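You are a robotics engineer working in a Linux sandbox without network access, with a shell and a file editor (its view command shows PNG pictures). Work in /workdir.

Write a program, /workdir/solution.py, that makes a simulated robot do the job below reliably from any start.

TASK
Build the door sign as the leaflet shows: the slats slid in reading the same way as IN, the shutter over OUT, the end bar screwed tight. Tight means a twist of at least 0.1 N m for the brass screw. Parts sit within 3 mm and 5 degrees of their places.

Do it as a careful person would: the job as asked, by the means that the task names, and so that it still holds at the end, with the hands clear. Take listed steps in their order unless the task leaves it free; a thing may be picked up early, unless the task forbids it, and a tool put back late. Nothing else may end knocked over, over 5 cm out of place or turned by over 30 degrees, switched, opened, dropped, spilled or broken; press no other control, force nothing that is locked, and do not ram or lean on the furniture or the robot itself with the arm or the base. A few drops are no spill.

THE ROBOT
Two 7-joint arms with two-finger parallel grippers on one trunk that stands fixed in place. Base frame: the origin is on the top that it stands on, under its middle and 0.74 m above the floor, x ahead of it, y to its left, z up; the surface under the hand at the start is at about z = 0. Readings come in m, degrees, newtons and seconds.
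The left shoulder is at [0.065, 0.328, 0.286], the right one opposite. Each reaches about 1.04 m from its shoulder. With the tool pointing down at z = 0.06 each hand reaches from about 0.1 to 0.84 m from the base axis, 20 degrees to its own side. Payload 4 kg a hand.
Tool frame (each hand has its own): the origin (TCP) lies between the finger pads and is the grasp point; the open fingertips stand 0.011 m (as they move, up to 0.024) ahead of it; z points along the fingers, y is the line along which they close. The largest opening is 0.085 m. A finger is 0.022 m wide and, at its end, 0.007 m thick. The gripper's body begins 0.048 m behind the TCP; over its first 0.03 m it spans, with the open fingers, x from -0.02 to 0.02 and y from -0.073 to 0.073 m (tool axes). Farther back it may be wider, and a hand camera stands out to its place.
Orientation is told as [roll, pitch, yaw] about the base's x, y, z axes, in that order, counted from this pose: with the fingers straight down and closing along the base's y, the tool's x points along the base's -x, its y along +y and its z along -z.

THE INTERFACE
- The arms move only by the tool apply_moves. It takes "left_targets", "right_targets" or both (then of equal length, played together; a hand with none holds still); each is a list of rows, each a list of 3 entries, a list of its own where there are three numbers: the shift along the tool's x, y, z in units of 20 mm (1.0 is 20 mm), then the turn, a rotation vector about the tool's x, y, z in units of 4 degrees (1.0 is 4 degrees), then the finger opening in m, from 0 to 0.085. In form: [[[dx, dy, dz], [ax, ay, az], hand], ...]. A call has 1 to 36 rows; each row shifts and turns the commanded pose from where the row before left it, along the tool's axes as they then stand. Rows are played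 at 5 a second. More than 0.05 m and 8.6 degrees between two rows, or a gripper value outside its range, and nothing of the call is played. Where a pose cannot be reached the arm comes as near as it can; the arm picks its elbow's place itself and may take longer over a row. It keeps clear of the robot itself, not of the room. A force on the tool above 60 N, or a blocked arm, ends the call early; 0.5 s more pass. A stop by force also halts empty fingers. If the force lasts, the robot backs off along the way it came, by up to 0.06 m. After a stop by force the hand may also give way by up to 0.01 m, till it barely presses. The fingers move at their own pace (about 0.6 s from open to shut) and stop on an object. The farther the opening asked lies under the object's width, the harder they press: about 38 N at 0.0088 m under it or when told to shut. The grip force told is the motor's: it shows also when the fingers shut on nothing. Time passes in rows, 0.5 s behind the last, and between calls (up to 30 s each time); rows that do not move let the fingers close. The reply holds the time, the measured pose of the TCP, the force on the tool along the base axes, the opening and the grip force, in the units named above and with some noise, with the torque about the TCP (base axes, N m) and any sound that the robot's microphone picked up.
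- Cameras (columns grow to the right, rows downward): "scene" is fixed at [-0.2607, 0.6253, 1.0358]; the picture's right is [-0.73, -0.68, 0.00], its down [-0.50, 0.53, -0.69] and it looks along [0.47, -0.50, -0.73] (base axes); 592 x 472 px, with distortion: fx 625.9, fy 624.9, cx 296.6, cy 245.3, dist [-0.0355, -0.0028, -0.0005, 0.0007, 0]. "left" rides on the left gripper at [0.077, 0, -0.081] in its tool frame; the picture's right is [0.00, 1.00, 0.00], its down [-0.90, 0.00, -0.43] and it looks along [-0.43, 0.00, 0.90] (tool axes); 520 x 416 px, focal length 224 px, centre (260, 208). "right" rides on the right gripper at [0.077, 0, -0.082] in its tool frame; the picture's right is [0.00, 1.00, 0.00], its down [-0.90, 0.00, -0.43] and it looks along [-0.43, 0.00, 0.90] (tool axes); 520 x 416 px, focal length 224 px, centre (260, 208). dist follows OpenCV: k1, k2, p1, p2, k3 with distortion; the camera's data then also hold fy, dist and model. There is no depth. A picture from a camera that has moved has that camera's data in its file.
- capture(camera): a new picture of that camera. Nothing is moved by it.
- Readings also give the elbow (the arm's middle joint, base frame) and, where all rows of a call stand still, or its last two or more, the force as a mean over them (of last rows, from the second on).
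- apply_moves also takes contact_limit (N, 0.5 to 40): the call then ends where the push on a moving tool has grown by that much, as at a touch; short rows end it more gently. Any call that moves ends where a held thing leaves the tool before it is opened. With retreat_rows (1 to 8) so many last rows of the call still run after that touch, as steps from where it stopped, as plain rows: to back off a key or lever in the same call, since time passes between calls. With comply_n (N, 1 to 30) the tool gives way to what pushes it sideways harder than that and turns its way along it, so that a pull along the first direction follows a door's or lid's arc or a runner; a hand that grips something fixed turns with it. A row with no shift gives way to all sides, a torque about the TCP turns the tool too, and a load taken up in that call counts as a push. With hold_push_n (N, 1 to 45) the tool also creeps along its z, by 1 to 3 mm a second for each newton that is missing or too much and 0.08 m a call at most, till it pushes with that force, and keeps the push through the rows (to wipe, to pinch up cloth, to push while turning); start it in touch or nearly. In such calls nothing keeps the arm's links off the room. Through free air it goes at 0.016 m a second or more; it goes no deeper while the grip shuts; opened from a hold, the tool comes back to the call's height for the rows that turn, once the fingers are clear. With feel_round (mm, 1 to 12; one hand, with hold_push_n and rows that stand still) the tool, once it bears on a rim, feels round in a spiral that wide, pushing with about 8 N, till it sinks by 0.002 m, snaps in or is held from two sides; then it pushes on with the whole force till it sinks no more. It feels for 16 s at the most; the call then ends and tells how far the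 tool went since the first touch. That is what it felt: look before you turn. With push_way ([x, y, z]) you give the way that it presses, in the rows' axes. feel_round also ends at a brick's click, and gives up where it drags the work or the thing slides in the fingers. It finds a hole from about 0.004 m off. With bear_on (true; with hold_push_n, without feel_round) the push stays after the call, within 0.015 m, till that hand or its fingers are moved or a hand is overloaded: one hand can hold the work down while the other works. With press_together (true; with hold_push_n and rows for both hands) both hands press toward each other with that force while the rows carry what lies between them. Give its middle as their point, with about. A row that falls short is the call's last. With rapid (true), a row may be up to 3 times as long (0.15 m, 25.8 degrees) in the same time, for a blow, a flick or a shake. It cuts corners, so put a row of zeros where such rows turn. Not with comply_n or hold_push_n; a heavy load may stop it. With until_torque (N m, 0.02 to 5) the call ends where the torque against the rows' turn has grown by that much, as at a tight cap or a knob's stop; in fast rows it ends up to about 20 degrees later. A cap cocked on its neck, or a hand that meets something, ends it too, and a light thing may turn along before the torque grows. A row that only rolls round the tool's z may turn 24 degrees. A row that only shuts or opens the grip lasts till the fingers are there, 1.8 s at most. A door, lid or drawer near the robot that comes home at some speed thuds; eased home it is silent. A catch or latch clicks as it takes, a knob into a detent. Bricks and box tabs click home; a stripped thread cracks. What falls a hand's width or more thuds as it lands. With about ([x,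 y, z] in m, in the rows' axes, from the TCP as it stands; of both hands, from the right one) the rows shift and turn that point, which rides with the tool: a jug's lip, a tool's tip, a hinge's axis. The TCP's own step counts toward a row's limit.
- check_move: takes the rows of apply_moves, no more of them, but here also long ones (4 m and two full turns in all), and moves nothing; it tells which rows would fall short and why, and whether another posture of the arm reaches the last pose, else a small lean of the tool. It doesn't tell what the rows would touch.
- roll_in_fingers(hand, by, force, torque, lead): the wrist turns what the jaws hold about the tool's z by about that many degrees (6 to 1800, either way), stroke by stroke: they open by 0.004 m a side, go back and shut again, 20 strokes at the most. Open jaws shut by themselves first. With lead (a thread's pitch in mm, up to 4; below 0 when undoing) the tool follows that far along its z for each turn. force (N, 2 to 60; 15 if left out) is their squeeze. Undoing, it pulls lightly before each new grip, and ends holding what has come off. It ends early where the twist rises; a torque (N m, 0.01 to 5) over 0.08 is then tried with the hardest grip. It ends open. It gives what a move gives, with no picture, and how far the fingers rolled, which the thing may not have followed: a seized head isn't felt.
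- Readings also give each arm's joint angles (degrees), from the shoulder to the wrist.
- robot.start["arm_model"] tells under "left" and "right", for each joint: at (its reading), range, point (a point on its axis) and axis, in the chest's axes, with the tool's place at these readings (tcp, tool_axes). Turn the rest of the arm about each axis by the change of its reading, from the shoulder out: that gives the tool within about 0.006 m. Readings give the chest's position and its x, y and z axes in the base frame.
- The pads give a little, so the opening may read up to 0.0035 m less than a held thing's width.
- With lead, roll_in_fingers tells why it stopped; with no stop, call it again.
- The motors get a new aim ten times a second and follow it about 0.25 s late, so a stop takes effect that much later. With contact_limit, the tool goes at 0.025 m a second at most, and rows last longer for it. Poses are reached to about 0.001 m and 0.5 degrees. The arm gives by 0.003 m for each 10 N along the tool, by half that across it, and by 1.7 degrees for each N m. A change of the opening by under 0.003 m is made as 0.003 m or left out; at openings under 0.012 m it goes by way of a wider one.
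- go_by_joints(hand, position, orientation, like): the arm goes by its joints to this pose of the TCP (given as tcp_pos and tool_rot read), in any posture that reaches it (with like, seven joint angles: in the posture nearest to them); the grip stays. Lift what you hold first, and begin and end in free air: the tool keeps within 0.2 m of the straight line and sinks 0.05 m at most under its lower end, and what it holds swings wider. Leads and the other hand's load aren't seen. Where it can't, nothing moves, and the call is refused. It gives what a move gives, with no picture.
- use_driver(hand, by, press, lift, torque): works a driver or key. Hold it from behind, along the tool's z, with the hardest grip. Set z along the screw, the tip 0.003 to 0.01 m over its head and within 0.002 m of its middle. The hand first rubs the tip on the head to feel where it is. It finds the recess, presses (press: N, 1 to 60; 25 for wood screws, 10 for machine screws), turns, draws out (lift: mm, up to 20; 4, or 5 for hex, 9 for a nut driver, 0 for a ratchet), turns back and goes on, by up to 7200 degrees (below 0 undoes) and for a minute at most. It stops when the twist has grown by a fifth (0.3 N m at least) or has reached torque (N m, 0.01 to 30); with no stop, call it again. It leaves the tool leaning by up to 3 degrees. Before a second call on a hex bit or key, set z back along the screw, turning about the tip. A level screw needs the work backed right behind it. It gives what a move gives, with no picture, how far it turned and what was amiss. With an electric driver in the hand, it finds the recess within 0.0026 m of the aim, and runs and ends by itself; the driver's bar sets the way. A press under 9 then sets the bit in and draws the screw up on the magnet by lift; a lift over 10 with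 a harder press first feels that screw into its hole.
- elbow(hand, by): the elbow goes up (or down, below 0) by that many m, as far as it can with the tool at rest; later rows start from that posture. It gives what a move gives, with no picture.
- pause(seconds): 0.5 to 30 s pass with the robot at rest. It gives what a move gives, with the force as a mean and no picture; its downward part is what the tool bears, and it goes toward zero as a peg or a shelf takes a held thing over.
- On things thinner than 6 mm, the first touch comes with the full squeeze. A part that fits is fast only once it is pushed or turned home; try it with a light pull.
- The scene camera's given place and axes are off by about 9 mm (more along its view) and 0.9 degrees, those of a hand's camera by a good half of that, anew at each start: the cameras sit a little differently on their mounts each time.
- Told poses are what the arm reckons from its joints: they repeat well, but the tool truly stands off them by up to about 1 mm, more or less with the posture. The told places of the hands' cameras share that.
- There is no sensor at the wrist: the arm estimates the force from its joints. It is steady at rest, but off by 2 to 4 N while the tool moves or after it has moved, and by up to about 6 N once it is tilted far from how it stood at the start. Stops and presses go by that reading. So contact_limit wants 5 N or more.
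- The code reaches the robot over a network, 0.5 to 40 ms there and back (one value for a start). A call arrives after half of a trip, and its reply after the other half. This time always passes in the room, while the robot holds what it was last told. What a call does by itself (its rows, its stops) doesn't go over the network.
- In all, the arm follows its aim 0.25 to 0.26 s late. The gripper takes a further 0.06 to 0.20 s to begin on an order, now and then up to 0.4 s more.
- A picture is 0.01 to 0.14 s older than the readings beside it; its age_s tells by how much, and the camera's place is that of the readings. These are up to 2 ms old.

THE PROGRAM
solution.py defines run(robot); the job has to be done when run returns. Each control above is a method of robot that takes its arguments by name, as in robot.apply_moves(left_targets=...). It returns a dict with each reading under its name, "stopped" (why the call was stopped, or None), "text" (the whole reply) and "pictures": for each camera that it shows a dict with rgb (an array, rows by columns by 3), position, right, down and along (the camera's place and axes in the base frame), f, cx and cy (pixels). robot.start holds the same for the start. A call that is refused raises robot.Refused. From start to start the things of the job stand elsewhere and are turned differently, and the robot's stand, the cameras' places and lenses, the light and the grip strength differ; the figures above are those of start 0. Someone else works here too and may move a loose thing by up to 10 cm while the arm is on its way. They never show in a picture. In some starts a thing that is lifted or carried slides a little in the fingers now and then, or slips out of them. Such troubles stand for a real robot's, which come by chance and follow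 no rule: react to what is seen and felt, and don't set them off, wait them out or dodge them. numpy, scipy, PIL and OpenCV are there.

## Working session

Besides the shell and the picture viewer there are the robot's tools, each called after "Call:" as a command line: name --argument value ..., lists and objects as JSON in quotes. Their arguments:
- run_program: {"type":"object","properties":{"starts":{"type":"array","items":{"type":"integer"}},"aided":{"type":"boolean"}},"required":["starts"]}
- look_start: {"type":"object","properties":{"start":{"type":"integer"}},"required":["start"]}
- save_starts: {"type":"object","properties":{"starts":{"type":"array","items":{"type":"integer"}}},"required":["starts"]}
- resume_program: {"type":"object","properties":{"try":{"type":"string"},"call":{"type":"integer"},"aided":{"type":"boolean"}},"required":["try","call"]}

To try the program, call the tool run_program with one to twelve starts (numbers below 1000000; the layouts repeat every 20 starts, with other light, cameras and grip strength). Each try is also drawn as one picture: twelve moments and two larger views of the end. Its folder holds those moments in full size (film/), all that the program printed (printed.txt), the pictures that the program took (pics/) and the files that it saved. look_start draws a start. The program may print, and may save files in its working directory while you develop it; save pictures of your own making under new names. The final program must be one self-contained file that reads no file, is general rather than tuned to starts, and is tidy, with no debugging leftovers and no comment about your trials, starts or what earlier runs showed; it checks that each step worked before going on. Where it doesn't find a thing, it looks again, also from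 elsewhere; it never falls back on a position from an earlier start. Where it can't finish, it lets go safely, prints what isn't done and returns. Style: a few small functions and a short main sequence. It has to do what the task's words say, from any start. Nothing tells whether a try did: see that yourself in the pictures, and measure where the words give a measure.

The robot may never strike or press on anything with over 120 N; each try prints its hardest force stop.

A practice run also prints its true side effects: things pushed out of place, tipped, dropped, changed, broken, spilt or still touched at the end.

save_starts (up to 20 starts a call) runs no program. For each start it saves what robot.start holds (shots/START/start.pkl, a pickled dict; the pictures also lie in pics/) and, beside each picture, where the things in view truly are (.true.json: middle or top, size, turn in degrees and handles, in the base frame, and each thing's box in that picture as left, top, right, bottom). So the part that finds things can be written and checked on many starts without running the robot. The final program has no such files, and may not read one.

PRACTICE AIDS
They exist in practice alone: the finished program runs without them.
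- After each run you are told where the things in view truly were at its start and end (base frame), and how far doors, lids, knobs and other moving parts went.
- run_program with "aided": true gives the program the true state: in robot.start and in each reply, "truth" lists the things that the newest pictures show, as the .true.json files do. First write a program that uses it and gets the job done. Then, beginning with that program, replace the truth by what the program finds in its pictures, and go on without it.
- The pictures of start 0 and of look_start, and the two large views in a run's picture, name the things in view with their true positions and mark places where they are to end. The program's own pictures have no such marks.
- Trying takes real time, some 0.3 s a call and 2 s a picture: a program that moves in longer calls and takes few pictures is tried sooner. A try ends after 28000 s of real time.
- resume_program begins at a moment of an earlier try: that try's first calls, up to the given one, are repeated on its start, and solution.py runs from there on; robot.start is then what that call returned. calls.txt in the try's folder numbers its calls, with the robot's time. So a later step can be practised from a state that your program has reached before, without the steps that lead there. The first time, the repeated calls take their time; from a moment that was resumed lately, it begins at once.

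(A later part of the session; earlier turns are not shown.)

```bash
cd /workdir; cat dev/p2_see.py
```

```text
def block(x0, x1, half, z0, z1, cut=0.0):
    """Corners of a block that is symmetric about y = 0, its upright edges cut off by `cut`."""
    plan = [(x0, half - cut), (x0 + cut, half), (x1 - cut, half), (x1, half - cut)]
    return np.array([(x, side * y, z) for x, y in plan for side in (1, -1) for z in (z0, z1)]) / 1000


def rod(x0, x1, radius):
    """Points round both ends of a cylinder along x."""
    turn = np.radians(np.arange(0, 360, 30))
    return np.array([(x, radius * np.cos(a), radius * np.sin(a)) for x in (x0, x1) for a in turn]) / 1000


# The ink of the slats' words, in cells of 2 x 3 mm.
FAMILY_DOCTOR = ("48754146203640155246355203762440146553034453025443356654353431575630",
                 "49733257512673367157256100496510057159483039486001117713840274683970",
                 "49853556732457456157256101179200057149483029585001007712840274697930",
                 "59613512654424246256256344268300157464145355136444127720353441683683")
MORNINGS_ONLY = ("26720352133331253321441132532530321332412434100343411530333521276254",
                 "16972793471175282471476241841684326710216842004920681685334911049671",
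                 "14597483560066295840424851841417926702742479105920592418934910107921",
                 "15354373153352272362420441742511622643735445111543632411634733516931")
# From the screw's own frame (origin in the head, x towards the tip) to where it lies or stands on the bench.
SCREW_LYING, SCREW_STANDING = frame(z=0.0052) @ pitch(8), frame(z=0.024) @ pitch(90)
SCREW_GRIP = np.linalg.inv(SCREW_LYING) @ frame(z=0.001) @ pointing(50) @ frame(0.011, 0, -fingertip(0.0104))
# Likewise for the screwdriver, whose own frame is in its tip.
DRIVER_LYING = frame(0.1025, 0, 0.0055) @ pitch(3.3)
DRIVER_STANDING = pitch(90) @ np.linalg.inv(DRIVER_LYING)
DRIVER_GRIP = DRIVER_LYING @ frame(-0.17) @ pointing(58) @ frame(z=-0.014)

# One way for a thing to rest: its convex solids, its width between the fingers, the height of its top face,
# the turn after which it looks the same, the grips for fitting it and those that will do for shifting it.
Posture = namedtuple("Posture", "solids width top symmetry grips spare_grips")


class Thing:
    """A part of the job: how it looks, how a rough match may be mistaken, how it is held, and what is known of its pose."""

    def __init__(self, name, colour, least, *postures, marks=(), text=None, doubts=()):
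        self.name, self.colour, self.least, self.marks, self.text, self.doubts = name, colour, least, marks, text, doubts
        self.postures, self.pose, self.home, self.fitted = postures, None, None, False
        self.assume(postures[0])

    def assume(self, posture):
        self.solids, self.width, self.top, self.symmetry, self.grips, self.spare_grips = self.posture = posture
        self.face_down = self.text is not None and posture is not self.postures[0]
        self.corners = np.vstack(self.solids)
        self.low, self.high = self.corners.min(0), self.corners.max(0)

    @property
    def raised(self):
        """Whether it lies on something other than the bench."""
        return self.pose[2, 3] > 0.001

    def box(self, margin=0.0):
        low, high = self.low * 1000 - margin * 1000, self.high * 1000 + margin * 1000
        return block(low[0], high[0], high[1], 0, self.high[2] * 1000)

    def rim(self):
        """Points round its plan, about 2 cm apart."""
        xs, ys = (np.linspace(self.low[i], self.high[i], int((self.high[i] - self.low[i]) / 0.02) + 2) for i in (0, 1))
        return np.array([(x, y, 0) for x in xs for y in ys if x in xs[[0, -1]] or y in ys[[0, -1]]])

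    def distance(self, points):
        local = moved(np.linalg.inv(self.pose), points)[..., :2]
        return np.linalg.norm(local - np.clip(local, self.low[:2], self.high[:2]), axis=-1)


def from_above(width, tips, reach=0.0):
    """Upright grips with the fingertips at a height: at the middle, and up to `reach` from it."""
    shifts = (0, 0.5, -0.5, 1, -1) if reach else (0,)
    return [frame(shift * reach, 0, tips + fingertip(width), yaw) @ pointing() for shift in shifts for yaw in (180, 0)]


def slats():
    slat, shutter = ([block(-half, half, 15.4, 0, 3, 3), block(-half, half, 12.5, 3, 11, 2)] for half in (79.3, 39.5))
    face_up = Posture(slat, 0.025, 0.011, 360, from_above(0.025, 0.0042)[:1], from_above(0.025, 0.0042, 0.055))
    by_an_end = [frame(yaw=yaw) @ frame(-0.05, 0, 0.0108) @ pointing(60) @ frame(z=-fingertip(0.031)) for yaw in (0, 180)]
    face_down = Posture([solid * [1, 1, -1] + [0, 0, 0.011] for solid in slat], 0.031, 0.011, 180, by_an_end, from_above(0.031, 0.0042, 0.055))
    shutter = Posture(shutter + [block(-5, 5, 10.5, 11, 21)], 0.025, 0.011, 180, from_above(0.025, 0.0042), from_above(0.025, 0.0042, 0.027))
    return [Thing("name slat", "blue", 0.66, face_up, face_down, text=FAMILY_DOCTOR),
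            Thing("hours slat", "yellow", 0.66, face_up, face_down, text=MORNINGS_ONLY),
            Thing("shutter", "grey", 0.4, shutter)]


def screw_and_driver():
    screw = [rod(-1.5, 2, 5), rod(2, 23, 2.5), rod(23, 24, 1.8)]
    askew = [frame(yaw=yaw) @ grip for yaw in (0, 20, -20) for grip in from_above(0.0104, 0.002)]
    lying = Posture([moved(SCREW_LYING, solid) for solid in screw], 0.0104, 0.004, 360, [SCREW_LYING @ SCREW_GRIP], askew)
    round_head = [frame(yaw=yaw) @ SCREW_STANDING @ SCREW_GRIP for yaw in range(0, 360, 30)]
    standing = Posture([moved(SCREW_STANDING, solid) for solid in screw], 0.0104, 0.025, 1, round_head, round_head)
    handle = np.vstack([rod(-204, -203, 7), rod(-196, -157, 16), rod(-128, -127, 13)])
    driver = [moved(DRIVER_LYING, solid) for solid in (handle, rod(-127, -106, 13), rod(-106, -2, 2.7))]
    across = [frame(x, 0, 0.0145, yaw) @ pointing(lean) @ frame(z=-0.013) for x in (-0.045, -0.06) for yaw in (0, 180) for lean in (0, 20, -20)]
    marks = [("red", block(-98, -85, 11, 0, 0)), ("red", block(-22, -6, 10, 0, 0)), ("solid", block(5, 95, 1.5, 0, 0))]
    return [Thing("screw", "brass", 0.4, lying, standing, doubts=[frame(0.022, yaw=180)]),
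            Thing("screwdriver", "solid", 0.3, Posture(driver, 0.0328, 0.017, 360, [DRIVER_GRIP], across), marks=marks)]


def things():
    board = [block(-115, 115, 62, 0, 16), block(-105.3, 60, 58.9, 16, 21.8), block(-105.3, -99.3, 59, 16, 23.6)]
    board = Posture(board, 0.0463, FACE, 360, from_above(0.0463, 0.0172, 0.044), [])
    marks = [("wood", block(82, 112, 58, 0, 0)), ("green", block(-15, 55, 9, 0, 0) - [0, TRACK, 0])]
    bar = Posture([block(-55.8, 55.8, 8.5, 0, 16)], 0.017, 0.016, 180, from_above(0.017, 0.0103), from_above(0.017, 0.008, 0.04))
    return [Thing("board", "solid", 0.55, board, marks=marks, doubts=[frame(0.018), frame(-0.018)]),
            *slats(), Thing("end bar", "grey", 0.4, bar), *screw_and_driver()]


def ramp(value, zero, one):
    return np.clip((value - zero) / (one - zero), 0, 1)


def fill(image, points, value=1):
    cv2.fillConvexPoly(image, cv2.convexHull(np.round(np.clip(points, -9999, 9999) * 8).astype(np.int32)), value, shift=3)


def sample(image, pixels):
    pixels = pixels.astype(np.float32)
    return cv2.remap(image, pixels[..., 0], pixels[..., 1], cv2.INTER_LINEAR)


def tints(rgb):
    """How warm, how verdant and how light colours are."""
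    red, green, blue = np.moveaxis(np.log(rgb + 8), -1, 0)
    return np.array([red - blue, green - (red + blue) / 2, (red + green + blue) / 3])


def plain(warm, verdant, light):
    return ramp(np.hypot(warm, 2 * verdant), 0.22, 0.13)


def foreign(warm, verdant, light):
    """Neither the plain bench nor a stain on it."""
    stain = ramp(warm, 0.75, 0.65) * ramp(abs(verdant - 0.075 * warm), 0.035, 0.02) * ramp(abs(light), 0.4, 0.3) * (warm > 0)
    return (1 - plain(warm, verdant, light)) * (1 - stain)


COLOURS = {
    "plain": plain,
    "solid": foreign,
    "bench": lambda w, v, light: 1 - foreign(w, v, light),
    "light": lambda w, v, light: light,
    "cold light": lambda w, v, light: light - w / 2 - v / 3,
    "blue": lambda w, v, light: ramp(w, -0.12, -0.25),
    "yellow": lambda w, v, light: ramp(w, 0.7, 1.0) * ramp(v, 0.12, 0.22),
    "brass": lambda w, v, light: ramp(w, 0.25, 0.5) * ramp(v, -0.12, -0.04) * np.maximum(ramp(w / 2 - light, 0.25, 0.45), ramp(w, 0.7, 0.9)),
    "wood": lambda w, v, light: ramp(w, 0.5, 0.7) * ramp(abs(v + 0.04), 0.15, 0.08),
    "red": lambda w, v, light: ramp(v, -0.12, -0.25) * ramp(w, 0.6, 0.9),
    "green": lambda w, v, light: ramp(v, 0.15, 0.3) * ramp(w, 0.7, 0.5),
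    "grey": lambda w, v, light: ramp(w, 0.13, 0.22) * ramp(w, 0.55, 0.45) * ramp(abs(v + 0.01), 0.08, 0.05) * ramp(light, -0.45, -0.25),
}


class View:
    """A picture of a hand camera, with its geometry and its colours."""

    def __init__(self, arm, picture):
        self.arm, self.tool = arm, arm.pose
        self.axes = np.array([picture["right"], picture["down"], picture["along"]])
        self.focal, self.centre = picture["f"], np.array([picture["cx"], picture["cy"]]) - 0.5
        self.picture, self.clear = picture["rgb"], np.ones(picture["rgb"].shape[:2], np.float32)
        half, tip = arm.width / 2, fingertip(arm.width)
        knuckle = tip / 2 - 0.042
        pad = [(x, half + y, tip + z) for x in (-0.013, 0.014) for y, z in ((-0.003, 0.002), (0.011, 0.002), (0.018, -0.054), (-0.003, -0.054))]
        link = [(x, y, z) for x in (-0.02, 0.021) for y, z in ((half - 0.003, knuckle), (half + 0.029, knuckle), (half / 2 + 0.051, -0.055), (0.012, -0.05))]
        for solid in (pad, link, block(-20, 21, 73, -78, -50)):
            for side in (1, -1):
                fill(self.clear, self.project(moved(self.tool, np.array(solid) * [1, side, 1])), 0)
        if arm.load:
            fill(self.clear, self.project(moved(self.tool @ arm.held, arm.load.corners)), 0)
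        tint = tints(self.rgb)
        bench = (abs(tint[0] + 0.3) < 0.15) & (abs(tint[1] - 0.02) < 0.05) & (self.clear > 0)
        self.usual = np.median(tint[:, bench], axis=1) if bench.sum() > 500 else np.float32([-0.3, 0.02, 4.7])

    @property
    def rgb(self):
        return cv2.GaussianBlur(self.picture.astype(np.float32), (0, 0), 0.7)

    def colour(self, name, rgb=None):
        """How much of a colour each pixel of the picture, or each one given, has, judged against the bench's usual tint."""
        return COLOURS[name](*(tint - usual for tint, usual in zip(tints(self.rgb if rgb is None else rgb), self.usual)))

    def camera(self, mount=None):
        """The camera's place and axes, corrected for how it really sits on its mount."""
        mount = self.arm.mount if mount is None else mount
        return self.tool[:3, 3] + (self.arm.lever + mount[:3]) @ self.axes, Rotation.from_rotvec(mount[3:]).as_matrix() @ self.axes

    def project(self, points, mount=None):
        origin, axes = self.camera(mount)
        local = (points - origin) @ axes.T
        return local[..., :2] / np.maximum(local[..., 2:], 0.005) * self.focal + self.centre


def chart(views, colour, pose, xs, ys):
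    """A colour's plan on the grid xs, ys in the plane of the pose; near views count most, unseen is 0."""
    grid = moved(pose, np.stack([*np.meshgrid(xs, ys), np.zeros((len(ys), len(xs)))], -1))
    total, weights = 0.0, 1e-6
    for view in views:
        pixels = view.project(grid)
        weight = sample(view.clear, pixels) / ((grid - view.camera()[0]) ** 2).sum(-1) ** 2
        total, weights = total + weight * sample(view.colour(colour), pixels), weights + weight
    return (total / weights).astype(np.float32)


def search(views, thing, centre, radius, level=0.0, taken=()):
    """The best matches of the thing's plan view within the radius and off the places taken, as (score, pose)."""
    step = np.clip(radius / 120, 0.0008, 0.002) * (2 if thing.marks else 1)
    size = int((np.hypot(*np.maximum(thing.high, -thing.low)[:2]) + 0.014) / step)
    ticks = np.arange(-int(radius / step) - size, int(radius / step) + size + 1) * step
    parts = [(thing.colour, thing.solids)] + [(colour, [mark]) for colour, mark in thing.marks]
    bench, *layers = [chart(views, colour, frame(*centre, level + thing.top), ticks, ticks) for colour, _ in [("bench", 0)] + parts]
    if thing.text:
        layers[0] = cv2.morphologyEx(layers[0], cv2.MORPH_CLOSE, np.ones((int(0.008 / step) * 2 + 1,) * 2))
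    around = np.minimum(1 - layers[0], 1 if level else bench)
    for corners in taken:
        for layer, value in ((layers[0], 0), (around, 0.8)):
            fill(layer, (corners[:, :2] - centre - ticks[0]) / step, value)
    best, yaws, found = -1.0, 0, []
    for yaw in range(0, 360, 6):
        masks = np.zeros((len(parts), 2 * size + 1, 2 * size + 1), np.float32)
        for mask, (_, solids) in zip(masks, parts):
            for points in solids:
                fill(mask, moved(frame(yaw=yaw), points)[:, :2] / step + size)
        gap = cv2.distanceTransform((1 - masks[0]).astype(np.uint8), cv2.DIST_L2, 3) * step
        ring = ((gap > 0.004) & (gap < 0.013)).astype(np.float32)
        apart, *inside = [cv2.matchTemplate(layer, mask / mask.sum(), cv2.TM_CCORR) for layer, mask in zip([around] + layers, [ring, *masks])]
        score = np.prod(np.maximum(inside, 0), 0) ** (1 / len(inside)) * apart**2
        best, yaws = np.maximum(best, score), np.where(score > best, yaw, yaws)
    for _ in range(4):
        row, column = np.unravel_index(best.argmax(), best.shape)
        found.append((best[row, column], frame(*(centre + ticks[[column + size, row + size]]), level, yaws[row, column])))
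        cv2.circle(best, (int(column), int(row)), int(0.03 / step), -1, -1)
    return found


def read(views, slat, pose):
    """The pose, turned round and shifted so that the slat's words match best, and how well they match."""
    letters, fits = cv2.resize(np.float32([list(row) for row in ("0" * 68, *slat.text, "0" * 68)]), (272, 36)), []
    for turned in (pose, pose @ frame(yaw=180)):
        ink = chart(views, "light", turned @ frame(z=slat.top), np.arange(-147.5, 148) / 2000, np.arange(25.5, -26, -1) / 2000)
        ink = (cv2.GaussianBlur(ink, (0, 0), 1.5) - cv2.blur(ink, (41, 105))) * (1 if slat.colour == "blue" else -1)
        _, match, _, (column, row) = cv2.minMaxLoc(cv2.matchTemplate(ink, letters, cv2.TM_CCOEFF_NORMED))
        fits.append((turned @ frame((column - 12) / 2000, (8 - row) / 2000) if match > slat.least else turned, match))
    return max(fits, key=lambda fit: fit[1])


def dark_spot(view, pose, radius=0.0033, shade="light"):
    """The pose shifted to the middle of the round spot near its origin, or None."""
    ticks, turns = np.arange(-0.0051, 0.0052, 0.00015), np.arange(24) * np.pi / 12
    middles = np.array([(x, y, 0) for x in ticks for y in ticks])
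    inside, outside = (sample(view.colour(shade), view.project(moved(pose, middles[:, None] + ring * np.c_[np.cos(turns), np.sin(turns), 0 * turns])))
                       for ring in (0.7 * radius, 1.3 * radius))
    contrast = np.sort(outside - inside, axis=1)[:, :16].mean(1)
    return pose @ frame(*middles[contrast > 0.8 * contrast.max()].mean(0)) if contrast.max() > 0.2 else None


def outline(view, solids, pose):
    """Points on the silhouette of the solids, and its outward normals in the picture."""
    points, normals, cover = [], [], np.zeros_like(view.clear)
    for solid in solids:
        flat = view.project(moved(pose, solid))
        fill(cover, flat)
        hull = cv2.convexHull(flat.astype(np.float32), returnPoints=False)[:, 0]
        sides = flat[np.roll(hull, -1)] - flat[hull]
        counts = np.diff(np.ceil(np.linalg.norm(sides, axis=1).cumsum() / 2), prepend=0).clip(max=60).astype(int)
        for i, j, along, count in zip(hull, np.roll(hull, -1), sides, counts):
            points += [solid[i] + (solid[j] - solid[i]) * (k + 0.5) / count for k in range(count)]
            normals += [np.array([along[1], -along[0]]) / np.linalg.norm(along)] * count
    points, normals = np.array(points), np.array(normals)
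    free = sample(cover, (view.project(moved(pose, points)) + 2.5 * normals)[None])[0] < 0.5
    return points[free], normals[free]


def edges(view, thing, pose, span):
    """Where, within `span` pixels of the silhouette, the background's hue gives way to another."""
    points, normals = outline(view, thing.solids, pose)
    pixels = view.project(moved(pose, points))
    steps = np.arange(-span - 2, span + 2.1, 0.25)
    probes = pixels[:, None] + steps[:, None] * normals[:, None]
    strip = sample(view.rgb, probes) + 8
    behind = strip[:, -6:].mean(1, keepdims=True)
    unlike = np.linalg.norm(np.cross(strip, behind), axis=2) / np.linalg.norm(behind, axis=2) / np.sqrt(np.linalg.norm(strip, axis=2))
    fall = unlike[:, :-8] - unlike[:, 8:]
    peak = (fall * np.linalg.norm(strip[:, :-8] - strip[:, 8:], axis=2) if span < 3 else fall).argmax(1)
    found = (fall.max(1) > 0.25) & (peak > 0) & (peak < fall.shape[1] - 1)
    if thing.marks:
        found &= view.colour("wood", strip[:, -1] - 8) < 0.5
    visible = sample(view.clear, probes).min(1) > 0.9
    return points[visible], normals[visible], np.where(found, (pixels * normals).sum(1) + steps[4:-4][peak], np.nan)[visible]


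def refine(views, thing, pose, raised=False, guesses=None):
    """Fits the pose to the silhouettes and tells what share of them agrees; the board's ends must agree by themselves.

    A raised thing's height and slope are fitted too. Given a guess for each view, so is the camera's mount.
    """
    arm = views[0].arm
    scale = np.array([0.01, 0.01, 0.01 * raised, 10, 5 * raised, 1] + [0.005] * 3 + [0.01] * 3)[:12 if guesses else 6]
    for span in (10, 6, 3, 2) if thing.marks or raised else (6, 3, 2):
        found = [edges(view, thing, guesses[i] if guesses and span == 10 else pose, span) for i, view in enumerate(views)]

        def changed(change):
            return pose @ frame(*change[:4]) @ pitch(change[4]), arm.mount + change[6:] if guesses else None

        def gaps(change):
            trial, mount = changed(change)
            return np.concatenate([(view.project(moved(trial, points), mount) * normals).sum(1) + 0.6 * np.tanh(change[5]) - seen
                                   for view, (points, normals, seen) in zip(views, found)])

        change = scale * least_squares(lambda x: np.append(np.nan_to_num(gaps(x * scale)), 0.3 * x), np.zeros(len(scale)),
                                       loss="cauchy", f_scale=span / 5, max_nfev=15).x
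        agrees, (pose, mount) = abs(gaps(change)) < 1, changed(change)
        if guesses:
            arm.mount = mount
    ends = agrees[np.concatenate([abs(points[:, 0]) > 0.114 for points, *_ in found])]
    return pose, min(agrees.sum() / max(len(agrees), 20), ends.mean() + 0.1 if len(ends) > 10 else 1)


def fit(views, thing, pose, raised=False):
    """The thing's pose by its silhouette, its words and its hole, and how well the pictures bear that out."""
    pose, share = refine(views, thing, pose, raised)
    if thing.text:
        worded, match = read(views, thing, pose)
        return (pose, 1.2 * share * (match < 0.6)) if thing.face_down else (worded, max(share, match))
    hole = dark_spot(views[0], pose @ frame(z=thing.top)) if thing.name == "end bar" and len(views) == 1 else None
    return pose if hole is None else pose @ frame(pose[:3, 0] @ (hole - pose)[:3, 3]), share


def creep(before, after, thing, held):
    """By how many pixels the held thing's ends and middle have shifted between two pictures."""
    shifts = []
    for x in np.linspace(thing.low[0], thing.high[0], 5):
        strips = []
        for view, reach in ((before, 10), (after, 18)):
            spot = before.project(moved(before.tool @ held, [[x, -thing.width / 3, thing.top], [x, thing.width / 3, thing.top]]))
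            pixels = np.linspace(*spot, 12)[None] + np.arange(-reach, reach, 0.25)[:, None, None] * [0, 1]
            strip = sample(np.log(view.rgb + 8), pixels)
            strips.append(np.sqrt(np.linalg.norm(strip[4:] - strip[:-4], axis=2) + 0.02))
        match = cv2.matchTemplate(strips[1], strips[0], cv2.TM_CCOEFF_NORMED)[:, 0]
        shifts.append((match.argmax() / 4 - 8, match.max()))
    return np.array(shifts)


def screw_length(view):
    """How far along its axis the gripped screw seems to reach."""
    xs = np.arange(0.01, 0.034, 0.0002)
    shank = moved(view.tool @ np.linalg.inv(SCREW_GRIP), [[(x, y, 0) for x in xs] for y in (-0.001, 0, 0.001)])
    return xs[sample(view.colour("yellow"), view.project(shank)).mean(0) > 0.5].max(initial=0)
```

```bash
cd /workdir; cat dev/p3_bench.py; sed -n 1,210p dev/p4_hands.py
```

```text
# Balls (x, y, z, radius) in the tool's frame that stand for the camera, the knuckles, the body and the wrist.
HAND_SHAPE = np.array([(0.077, 0.03, -0.085, 0.025), (0.077, -0.03, -0.085, 0.025), (0, 0.025, -0.02, 0.016), (0, -0.025, -0.02, 0.016),
                       (0, 0.04, -0.055, 0.025), (0, -0.04, -0.055, 0.025), (0, 0, -0.11, 0.045), (0, 0, -0.2, 0.045), (0, 0, -0.31, 0.06)])
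LANE = np.array([(x, y, 0) for x in np.arange(0.125, 0.24, 0.018) for y in np.arange(-0.02, 0.06, 0.018)])


class Bench:
    """Where the bench is free, and where something low or tall stands on it."""

    STEP = 0.004

    def __init__(self, views, things, arms):
        self.things, self.pillars = things, np.array([arm.base for arm in arms])
        self.corner, ticks = things[0].pose[:2, 3] - 0.7, np.arange(0, 1.4, self.STEP)
        taken, odd = (chart(views, colour, frame(*self.corner, 0.008), ticks, ticks) < 0.65 for colour in ("bench", "plain"))
        taken, odd = taken.astype(np.uint8), odd.astype(np.uint8)
        for thing in things:
            for layer in (taken, odd) if thing.pose is not None else ():
                fill(layer, self.cells(moved(thing.pose, thing.box(0.012))), 0)
        tall = cv2.morphologyEx(odd, cv2.MORPH_OPEN, cv2.getStructuringElement(cv2.MORPH_ELLIPSE, (17, 17)))
        _, labels, stats, _ = cv2.connectedComponentsWithStats(taken | tall)
        taken = (taken | tall) * (stats[labels, cv2.CC_STAT_AREA] > 16)
        self.low, self.tall = ((cv2.distanceTransform(1 - layer, cv2.DIST_L2, 5) - cv2.distanceTransform(layer, cv2.DIST_L2, 5)) * self.STEP
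                               for layer in (taken, tall))

    def cells(self, points):
        return (points[..., :2] - self.corner) / self.STEP

    def room(self, points, *ignored):
        """How far rows of points are from anything on the bench."""
        gaps = [thing.distance(points) for thing in self.things if thing.pose is not None and not thing.fitted and thing not in ignored]
        return np.min(gaps + [sample(self.low, self.cells(points))], 0)

    def headroom(self, points):
        """How far rows of points are from tall things, which mostly lean away, and from the robot's pillars."""
        pillars = np.linalg.norm(points[..., None, :2] - self.pillars, axis=-1).min(-1) - 0.05
        post = np.linalg.norm(points[..., :2], axis=-1) - np.interp(points[..., 2], (0.07, 0.13), (0.05, 0.03))
        return np.min([sample(self.tall, self.cells(points)) + 0.3 * points[..., 2], pillars, post], 0)

    def effort(self, arm, tool, thing):
        """How awkward it is to hold the thing with the tool at this pose: below 1 it is easy."""
        strain = arm.strain(tool, frame(z=0.06) @ tool)
        if np.isinf(strain):
            return strain
        tips = [(x, side * (thing.width / 2 + 0.009), 0.016, 0.005) for x in (-0.006, 0.006) for side in (1, -1)]
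        balls = np.vstack([HAND_SHAPE, tips])
        points = moved(tool, balls[None, :, :3])
        low = np.where(points[..., 2] - balls[:, 3] < 0.02, self.room(points, thing), 1)
        gap = (np.minimum(self.headroom(points), low) - balls[:, 3]).min()
        return strain + 100 * max(0.0, 0.008 - gap) + 500 * max(0.0, -gap)

    def route(self, arm, goal):
        """The bow of a sweep that keeps off tall things and takes a load over few others; also whether those are high."""
        start, end, board, bar, options = arm.polar(arm.aim), arm.polar(goal), self.things[0], self.things[4], []
        shallow = [thing for thing in self.things if thing.pose is not None and thing.high[2] < 0.017 and not thing.raised]
        for out, aside, early in product((0, -0.05, 0.05, -0.1, 0.1, -0.16, 0.16), (0, -8, 8, -16, 16, -28, 28), (0, -0.25, 0.25)):
            bow = np.array([out, aside, 0, early * (end - start)[3], 0])
            poses = arm.sweep(goal, 0.04, bow)
            tight = np.maximum(0.015 + HAND_SHAPE[:, 3] - self.headroom(moved(poses, HAND_SHAPE[:, :3])), 0).max(1)
            cost, high = 100 * tight.sum() + 200 * sum(arm.strain(pose) > 2 for pose in poses[::2]), False
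            if arm.load:
                rim = moved(poses @ arm.held, arm.load.rim())
                tracks = (board.distance(rim) < 0.008) & (moved(np.linalg.inv(board.pose), rim)[..., 0] < (0.083 if bar.fitted else 0.064))
                high = (tracks | (self.room(rim, arm.load, board, *shallow) < 0.005)).any()
                over = tracks.any(1).sum() * 2 + (self.room(rim, arm.load, board) < 0.008).any(1).sum() + (board.distance(rim) < 0).any(1).sum()
                cost += 2 * over + 5 * high + 500 * np.maximum(0.01 - self.headroom(rim), 0).max(1).sum()
            if cost == 0 and not options:
                return bow, high
            options.append((cost + len(poses) + 10 * abs(out) + abs(aside) / 20 + abs(early), bow, high))
        return min(options, key=lambda option: option[0])[1:]

    def spots(self, thing):
        """Poses in front of the robot where the thing could lie, with room round it and a clear way to the board, nearest first."""
        board, ticks = self.things[0], np.arange(-0.39, 0.4, 0.03)
        poses = np.array([frame(*board.pose[:2, 3] + (x, y), 0, yaw) for x in ticks for y in ticks for yaw in range(0, 360, 30)])
        room, ends = self.room(moved(poses, thing.rim()), thing).min(1), moved(poses, [thing.low * [1, 0, 0], thing.high * [1, 0, 0]])
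        way = self.headroom(np.hstack(np.linspace(ends, board.pose[:3, 3], 14))).min(1)
        lane = np.linalg.norm(poses[:, None, :2, 3] - moved(board.pose, LANE)[:, :2], axis=-1).min(1) * (1 if thing.top > 0.012 else np.inf)
        rank = np.linalg.norm(poses[:, :2, 3] - thing.pose[:2, 3], axis=1) - 5 * np.minimum(room, 0.05) - 3 * np.minimum(lane, 0.08)
        rank -= 0.02 * poses[:, :2, 0] @ thing.pose[:2, 0]
        return [poses[i] for i in np.argsort(rank) if room[i] > 0.02 and way[i] > 0.04 and poses[i, 0, 3] > 0.12]

    def board_moves(self, arms):
        """Shifts and turns of the board, the best first, after which slats can be slid in and an arm reaches everything."""
        board, ticks = self.things[0], np.arange(-0.24, 0.25, 0.02)
        moves = np.array([(x, y, 0, turn) for x in ticks for y in ticks for turn in range(-180, 180, 15)])
        cost = np.hypot(np.linalg.norm(moves[:, :2], axis=1), moves[:, 3] / 600)
        cost += 0.05 * (cost > 0.001)
        allowed = np.minimum(self.room(moved(board.pose, board.rim()[None]), board), 0.012)
        for share in np.linspace(0.1, 1, 10):
            poses = board.pose @ np.array([frame(*move * share) for move in moves])
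            cost += 20 * np.maximum(allowed - self.room(moved(poses, board.rim()), board), 0).max(1)
        flat = [thing for thing in self.things if thing.high[2] < 0.013]
        cost += 100 * np.maximum(0.01 - self.room(moved(poses, LANE), board, *flat).min(1), 0)
        work = moved(poses, [(x, y, 0.1) for x, y in ((-0.01, -TRACK), (HOLE, 0), (0.15, TRACK), (0.21, 0), (0.21, TRACK))])
        cost += 20 * np.maximum(0.1 - self.headroom(work).min(1), 0)
        reach = []
        for arm in arms:
            out = work[..., :2] - arm.base
            radii = np.linalg.norm(out, axis=-1)
            facing_base = (out * poses[:, None, :2, 0]).sum(-1) / radii
            reach.append(20 * np.maximum(abs(radii - 0.475) - 0.213, 0).max(1) + np.maximum(facing_base[:, 2:] - 0.8, 0).max(1))
        cost += np.min(reach, 0)
        return moves[np.argsort(cost)], np.sort(cost)


class Hands:
    """Finding, picking up, carrying and putting down the things of the job."""

    SURVEY = 0.33

    def __init__(self, robot):
        self.robot, self.things = robot, things()
        self.board = self.things[0]
        self.arms = [Arm(robot, "left"), Arm(robot, "right")]
        self.bench = None

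    def look(self, arm):
        return View(arm, self.robot.capture(camera=arm.side)["pictures"][arm.side])

    def reach(self, arm, goal, opening=0.085):
        """Takes the empty hand to the goal, the other arm out of the way."""
        for other in self.arms:
            if other is not arm:
                other.park()
        arm.unpark(goal)
        arm.rise(0.1 if arm.adrift else min(goal[2, 3], 0.1))
        arm.anchor()
        arm.opening = opening
        return arm.travel(goal, self.bench.route(arm, goal)[0]) if self.bench else arm.travel(goal)

    def easiest(self, poses, thing=None):
        """The arm and the tool pose that are least awkward, and how awkward they are."""
        options = [(arm, pose, self.bench.effort(arm, pose, thing or self.board)) for arm in self.arms for pose in poses]
        return min(options, key=lambda option: option[2] + 1.2 * option[0].parked)

    def plausible(self, thing, pose, level):
        """Whether a thing can be there: away from the leaflet's drawings and, if raised, resting on something."""
        rim = moved(pose, thing.rim()[None])
        if self.bench is None or thing is self.board:
            return True
        return self.bench.headroom(rim).mean() > 0 and (not level or (pose[2, 3] > 0.003 and self.bench.room(rim, thing).min() < 0.005))

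    def locate(self, views, thing, centre, radius, least=0.3, fallen=False):
        """Updates the thing's pose from the pictures; tells whether it was there. A fallen one may rest in any way."""
        others = [other for other in self.things if other is not thing and other.pose is not None]
        fits = [(least, None, thing.posture)]
        for posture, level in product(thing.postures, (0.0, FACE)) if fallen else [(thing.posture, 0.0)]:
            thing.assume(posture)
            taken = [moved(other.pose, other.solids[1] if level and other is self.board else other.box(0.004))
                     for other in others if not (level and thing.text)]
            for score, rough in search(views, thing, centre, radius, level, taken)[:3]:
                for guess in rough @ np.array([frame(), *thing.doubts]):
                    if score > least and self.plausible(thing, guess, 0.0):
                        pose, share = fit(views, thing, guess, level > 0)
                        fits.append((score * share * self.plausible(thing, pose, level), pose, posture))
        _, pose, posture = max(fits, key=lambda option: option[0])
        thing.assume(posture)
        if pose is not None:
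            turn = 0 if thing.pose is None else wrap(heading(thing.pose) - heading(pose))
            thing.pose = pose @ frame(yaw=round(turn / thing.symmetry) * thing.symmetry)
        return pose is not None

    def confirm(self, view, thing):
        """Refines the thing's pose where it still lies about as expected."""
        pose, share = fit([view], thing, thing.pose)
        if share > thing.least:
            thing.pose = pose
        return share > thing.least

    def look_round(self, arm, radius, azimuth, height):
        views = []
        for twist in (0, 60, 120):
            pose = arm.at(radius, azimuth, height, twist * arm.sign)
            if self.bench is None or self.bench.effort(arm, pose, self.board) < 2 and self.reach(arm, pose):
                arm.travel(pose)
                views.append(self.look(arm))
        return views

    def survey(self):
        """Finds the board and the parts, and maps the bench."""
        for arm in self.arms:
            arm.untangle()
        views = [view for arm in self.arms for view in self.look_round(arm, *arm.polar(arm.aim)[:2], self.SURVEY)]
        spare = [(arm, azimuth * arm.sign) for azimuth in (-55, -10) for arm in self.arms]
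        while not self.locate(views, self.board, np.array([0.3, 0.0]), 0.85, 0.15):
            if not spare:
                raise Unfinished("the board is not to be found")
            arm, azimuth = spare.pop(0)
            self.reach(arm, arm.at(0.3, azimuth, self.SURVEY, 0))
            views += self.look_round(arm, 0.3, azimuth, self.SURVEY)
        self.bench = Bench(views, self.things, self.arms)
        for arm in self.arms:
            arm.park()
        self.arms = [arm for arm in self.arms if arm.polar(self.board.pose)[0] < 0.85]
        views = [view for view in views if view.arm in self.arms] + [view for arm in self.arms for view in self.calibrate(arm)]
        for thing in self.things[1:]:
            if not self.locate(views, thing, self.board.pose[:2, 3], 0.55, 0.1):
                self.find(thing)
        self.bench = Bench(views, self.things, self.arms)

    def calibrate(self, arm):
        """Learns how the camera sits on the hand from views of the board."""
        for _ in range(3):
            radius, azimuth = arm.polar(self.board.pose)[:2]
            radius, views = np.clip(radius, 0.28, 0.64), []
            for aside, height, twist in ((0.13, 0.22, 0), (0.03, 0.1, 120), (0, 0.08, 0), (-0.03, 0.1, -120), (-0.13, 0.22, 0)):
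                poses = [arm.at(radius, azimuth + np.degrees(aside / radius) * arm.sign, height, t) for t in range(-120, 121, 20)]
                self.reach(arm, min(poses, key=lambda pose: self.bench.effort(arm, pose, self.board) + abs(arm.polar(pose)[3] - twist) / 100))
                views.append(self.look(arm))
            guesses = [self.board.pose for view in views if self.locate([view], self.board, self.board.pose[:2, 3], 0.15, 0.05)]
            if len(guesses) == len(views):
                pose, share = refine(views, self.board, guesses[2], guesses=guesses)
                if share > 0.65:
                    self.board.pose = pose
                    return views
                arm.mount = np.zeros(6)
        raise Unfinished("the " + arm.side + " camera does not agree with the board")

    def find(self, thing):
        """Searches the bench from several places, beginning where the thing was last."""
        last = (self.board if thing.pose is None else thing).pose[:2, 3]
        spots = sorted((last + (x, y) for x in np.arange(-0.4, 0.5, 0.1) for y in np.arange(-0.4, 0.5, 0.1)), key=lambda s: np.linalg.norm(s - last))
        seen = []
        for spot in spots:
            if any(np.linalg.norm(spot - other) < 0.03 + 0.5 * np.linalg.norm(spot - last) for other in seen):
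                continue
            arm, pose, effort = self.easiest([frame(*spot, 0.2, yaw) @ pointing() for yaw in range(0, 360, 45)], thing)
            views = self.look_round(arm, *arm.polar(pose)[:3]) if effort < 2 else []
            if views:
                seen.append(spot)
                if thing is not self.board:
                    self.follow(views)
                if self.locate(views, thing, spot, 0.25, 0.22, thing is not self.board):
                    return
        raise Unfinished("the " + thing.name + " is not to be found")

    def approach(self, arm, thing, grip):
        """Looks at the thing from above the grip; False if it is not where it was, with its pose brought up to date."""
        expected = thing.pose
        if self.reach(arm, frame(z=0.085) @ expected @ grip, 0.06):
            view = self.look(arm)
            if not thing.raised:
                self.locate([view], thing, expected[:2, 3], 0.13)
            if self.confirm(view, thing):
                return alike(thing.pose, expected)
        self.find(thing)
        return False

    def pick(self, arm, thing, grip):
        if self.approach(arm, thing, grip) and not self.close_on(arm, thing, grip):
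            arm.rise(0.1)
            if thing is self.board or thing.raised or self.bench.effort(arm, thing.pose @ grip, thing) < 1:
                self.find(thing)
            else:
                self.shove(thing)
        return arm.load is thing

    def close_on(self, arm, thing, grip):
        arm.opening = thing.width + 0.014
        arm.slide(frame(z=0.028) @ thing.pose @ grip)
        if not (self.confirm(self.look(arm), thing) and (arm.slide(thing.pose @ grip, 0.005, contact_limit=8) or thing.raised)):
            return False
        if arm.stopped:
            arm.slide(frame(z=0.001) @ arm.aim)
        arm.grip(0.0)
        if abs(arm.width - thing.width + 0.0005) > (0.008 if thing.raised else 0.0025):
            arm.grip(thing.width + 0.014)
            return False
        arm.reference, thing.pose = self.look(arm), arm.squared(thing.pose, grip)
        self.confirm(arm.reference, thing)
        arm.load, arm.held = thing, np.linalg.inv(arm.pose) @ arm.squared(thing.pose, grip)
        thing.home = thing.pose if thing.home is None else thing.home
        return True

    def shove(self, thing):
        """Pushes a thing that is hemmed in along its length, towards where it is easier to take."""
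        options = []
        for (x, yaw), y in product([(thing.low[0] - 0.015, 0), (thing.high[0] + 0.015, 180)], (0, 0.004, -0.004)):
            start = thing.pose @ frame(x, y, 0.033 + fingertip(0), yaw)
            arm, above, effort = self.easiest([start @ pointing(), start @ frame(yaw=180) @ pointing()], thing)
            effort += 300 * max(0.0, 0.012 - self.bench.room(start[None, None, :3, 3], thing).min())
            effort += min(pushes / 2 + self.bench.effort(arm, frame(*start[:3, 0] * 0.045 * pushes) @ thing.pose @ grip, thing)
                          for pushes in (1, 2, 3, 4) for grip in thing.spare_grips)
            options.append((effort, arm, above, frame(*start[:3, 0] * 0.045)))
        effort, arm, above, push = min(options, key=lambda option: option[0])
        if effort > 10 or not self.reach(arm, above, 0.0):
            raise Unfinished("there is no good hold on the " + thing.name)
        arm.slide(frame(z=-0.03) @ above, 0.004, contact_limit=6)
        arm.slide(push @ arm.aim, 0.005, contact_limit=10)
        self.find(thing)

    def carry(self, arm, goal):
        """Takes the load gently to where the tool is over its goal; False if it was dropped or did not get there."""
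        radius, *rest = arm.polar(goal)
        over, thing = arm.at(np.clip(radius, 0.25, 0.71), *rest), arm.load
        bow, high = self.bench.route(arm, arm.lifted(over, 0.03))
        height = max(0.038 if high else 0.026, arm.lowest(arm.aim), 0.01 + thing.raised * moved(thing.pose, thing.corners)[:, 2].max())
        if arm.slide(arm.lifted(arm.aim, height), 0.008):
            arm.play([arm.lifted(pose, height) for pose in [*arm.sweep(over, 0.025, bow), over]], free=True)
        return not self.dropped(arm) and np.linalg.norm((arm.pose - over)[:2]) < 0.1 and np.linalg.norm((arm.pose - over)[:2, 3]) < 0.03

    def dropped(self, arm):
        thing = arm.load
        if arm.width > thing.width - 0.003 and "left the tool" not in str(arm.stopped):
            return False
        thing.pose = frame(*arm.pose[:2, 3], 0, heading(thing.pose))
        arm.rise(0.1)
        arm.load = None
        self.find(thing)
        return True

    def steady(self, arm, view):
        """Whether the load sits in the fingers as it did when it was gripped."""
```

```bash
cd /workdir; sed -n 211,401p dev/p4_hands.py
```

```text
        if arm.load.name == "screwdriver":
            return True
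        if arm.load.name == "screw":
            return abs(screw_length(view) - screw_length(arm.reference)) < 0.0019
        shifted = [abs(shift) > 0.9 for shift, match in creep(arm.reference, view, arm.load, arm.held) if match > 0.8]
        return sum(shifted) < min(2, len(shifted))

    def lay(self, arm, spot):
        """Carries the load to a spot on the bench and sets it down."""
        goal = arm.tool_for(spot)
        if self.carry(arm, goal):
            if arm.slide(frame(z=0.022) @ goal, 0.02):
                arm.slide(frame(z=0.0003) @ goal, 0.005, contact_limit=6)
            if not self.dropped(arm):
                arm.load.pose = spot
                arm.release()
                arm.rise(arm.aim[2, 3] + 0.07)

    def put_aside(self, arm):
        """Lays down what the hand still holds on the nearest free spot."""
        thing = arm.load
        for _ in range(3):
            if arm.load:
                thing.pose = footprint(arm.pose @ arm.held)
                self.lay(arm, min(self.bench.spots(thing)[:800], key=lambda spot: max(self.bench.effort(arm, arm.tool_for(spot), thing), 0.5)))
        if arm.load:
            raise Unfinished("the " + thing.name + " cannot be laid down")

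    def plan(self, thing, pose, ends):
        """The least awkward way to take the thing from the pose to one of the ends: effort, arm, grip, goal."""
        takes = {arm: [(self.bench.effort(arm, pose @ grip, thing), arm.polar(pose @ grip)[3], grip) for grip in thing.grips] for arm in self.arms}
        options = [(take + effort + abs(twist - last_twist) / 1000 + 0.2 * arm.parked, arm, grip, goal)
                   for effort, arm, last_twist, goal in ends for take, twist, grip in takes[arm]]
        return min(options, key=lambda option: option[0])

    def shift(self, thing, spots, onward=lambda spot: 0.0):
        """The least awkward way to lay the thing on one of the spots and to go on from there: effort, arm, grip, spot."""
        takes = [(self.bench.effort(arm, thing.pose @ grip, thing) + 0.2 * arm.parked + 5 * abs(grip[0, 3]), arm, grip)
                 for arm in self.arms for grip in thing.spare_grips]
        best = (np.inf, None, None, None)
        for spot in spots:
            rest = onward(spot)
            for take, arm, grip in takes:
                if take + rest < best[0] - 0.3:
                    effort = take + rest + self.bench.effort(arm, spot @ grip, thing)
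                    best = (effort, arm, grip, spot) if effort < best[0] - 0.3 else best
            if best[0] < 0.7 + min(take[0] for take in takes):
                break
        return best

    def take(self, thing, ways):
        """Picks the thing up so that the tool can go one of the ways, or else lays it where that is easier.

        Returns the arm, where the tool starts on that way, and where the thing then is.
        """
        ends = [(max(self.bench.effort(arm, pose, thing) for pose in way), arm, arm.polar(way[0])[3], way[0]) for arm in self.arms for way in ways]
        least = {arm: min(end[0] for end in ends if end[1] is arm) for arm in self.arms}
        ends = [end for end in ends if end[0] <= least[end[1]] + 0.5]
        effort, arm, grip, goal = self.plan(thing, thing.pose, ends)
        effort = np.inf if thing.raised else effort
        detour = self.shift(thing, self.bench.spots(thing)[:800], lambda spot: self.plan(thing, spot, ends)[0]) if effort > 2 else (np.inf,)
        if min(effort, detour[0]) > 6:
            self.shove(thing)
        elif detour[0] + 1 < effort:
            _, arm, grip, spot = detour
            if self.pick(arm, thing, grip):
                self.lay(arm, spot)
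                self.put_aside(arm)
        else:
            self.pick(arm, thing, grip)
        return arm, goal, goal @ np.linalg.inv(grip)

    def turn_over(self, slat):
        """Swings a slat that lies on its face over its end, and lets it sink onto its back."""
        over = frame(slat.low[0], 0, 0.002) @ pitch(120) @ frame(slat.low[0], 0, -slat.top) @ slat.grips[0]
        arm, goal, _ = self.take(slat, [[spot @ over] for spot in self.bench.spots(slat)[:150]])
        if arm.load and self.carry(arm, goal):
            arm.slide(goal, 0.005, contact_limit=10)
            arm.release()
            slat.pose = goal @ np.linalg.inv(over)
            self.find(slat)
        self.put_aside(arm)

    def bring(self, thing, ways, hole_level=None):
        """Tries to bring the thing near the start of one of the tool's ways, given in the board's frame.

        Returns the arm, which is empty if that failed, and the thing's place on the board.
        """
        arm, goal, place = self.take(thing, self.board.pose @ np.array(ways))
        place = np.linalg.inv(self.board.pose) @ place
        if arm.load and self.carry(arm, self.hover(goal, thing)):
            view = self.look(arm)
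            if not self.sight(view, hole_level):
                self.locate([view], self.board, self.board.pose[:2, 3], 0.13, 0.15)
                self.put_aside(arm)
                self.inspect(HOLE, 0)
                self.clear_lane()
            elif self.steady(arm, view):
                return arm, place
        self.put_aside(arm)
        return arm, place

    def fetch(self, thing, ways, hole_level=None):
        for _ in range(24):
            if thing.face_down:
                self.turn_over(thing)
            else:
                arm, place = self.bring(thing, ways, hole_level)
                if arm.load:
                    return arm, place
        raise Unfinished("the " + thing.name + " could not be brought to the board")

    def hover(self, goal, thing):
        """A tool pose short of the goal from which the camera sees the board past the load."""
        pose = frame(*self.board.pose[:2, 0] * 0.02) @ goal
        return footprint(pose) @ frame(-0.02) @ pointing() if thing.name == "screw" else pose

    def sight(self, view, hole_level):
        """Whether the board is about where it was; its pose is refined by its outline and, at a given level, its hole."""
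        before, there = self.board.pose, self.confirm(view, self.board)
        for pose in (self.board.pose, before) if hole_level else ():
            hole = dark_spot(view, pose @ frame(HOLE, 0, hole_level))
            if hole is not None and (there or refine([view], self.board, before)[1] > 0.3):
                self.board.pose = hole @ frame(-HOLE, 0, -hole_level)
                return True
        return there

    def inspect(self, x, y):
        """Looks straight down on a point of the board and brings the board's pose up to date."""
        for _ in range(3):
            before = self.board.pose
            arm, pose, _ = self.easiest([before @ frame(x, y, 0.125, yaw) @ frame(-0.077) @ pointing() for yaw in (180, 135, 225, 90, 270, 45, 315, 0)])
            self.reach(arm, pose)
            view = self.look(arm)
            if not self.follow([view]):
                self.find(self.board)
            if np.linalg.norm(moved(before, [x, y, 0]) - moved(self.board.pose, [x, y, 0])) < 0.02:
                return view
        raise Unfinished("the board keeps moving")

    def follow(self, views):
        """Follows the board where it has been pushed along or turned a little."""
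        starts = [frame(shift) for shift in (0, -0.008, -0.016, -0.024, -0.032)] + [frame(HOLE, yaw=turn) @ frame(-HOLE) for turn in (-6, -12, -18)]
        fits = [refine(views, self.board, self.board.pose @ start) for start in starts]
        pose, share = max([(pose, share * (np.linalg.norm((pose - self.board.pose)[:2, 3]) < 0.042)) for pose, share in fits], key=lambda fit: fit[1])
        if share > 0.55:
            self.board.pose = pose
        return share > 0.55

    def feel(self, highest):
        """The height of what lies at the board's hole, felt with the shut fingers."""
        arm, pose, _ = self.easiest([self.board.pose @ frame(HOLE, 0, fingertip(0), yaw) @ pointing() for yaw in (90, -90)])
        self.reach(arm, frame(z=0.05) @ pose, 0.0)
        arm.slide(frame(z=highest + 0.003) @ pose, 0.015)
        arm.slide(frame(z=BAR_TOP - 0.004) @ pose, 0.002, contact_limit=6)
        height = arm.pose[2, 3] - fingertip(0)
        arm.rise(0.07)
        return height

    def clear_lane(self):
        """Drags the board by its inner rails where there is no room or reach to slide the slats in."""
        board = self.board
        for _ in range(0 if any(thing.fitted for thing in self.things) else 6):
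            moves, costs = self.bench.board_moves(self.arms)
            if any(cost < costs[0] + 0.06 and abs(move).max() < 1e-6 for move, cost in zip(moves, costs)):
                return
            for move in moves[:100]:
                path = [board.pose @ frame(*move * share) for share in np.linspace(0, 1, int(max(np.hypot(*move[:2]) / 0.01, abs(move[3]) / 3)) + 2)]
                options = [(max(self.bench.effort(arm, pose @ grip, board) for pose in path) + 5 * abs(grip[0, 3]), arm, grip)
                           for arm in self.arms for grip in board.grips]
                effort, arm, grip = min(options, key=lambda option: option[0])
                if effort < 2:
                    break
            else:
                return
            if self.pick(arm, board, grip):
                arm.play([arm.tool_for(pose) for pose in path[1:] + path[-1:]])
                board.pose = footprint(arm.pose @ arm.held)
                arm.release()
                self.inspect(0, 0)
                if np.linalg.norm((board.pose - path[-1])[:2, 3]) < 0.008:
                    return

    def withdraw(self):
        """Lays down whatever is held and takes the arms clear of the work."""
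        for arm in self.arms:
            try:
                self.put_aside(arm)
                arm.park()
            except (Unfinished, self.robot.Refused) as reason:
                print(f"The {arm.side} arm stays where it is: {reason}.")
```

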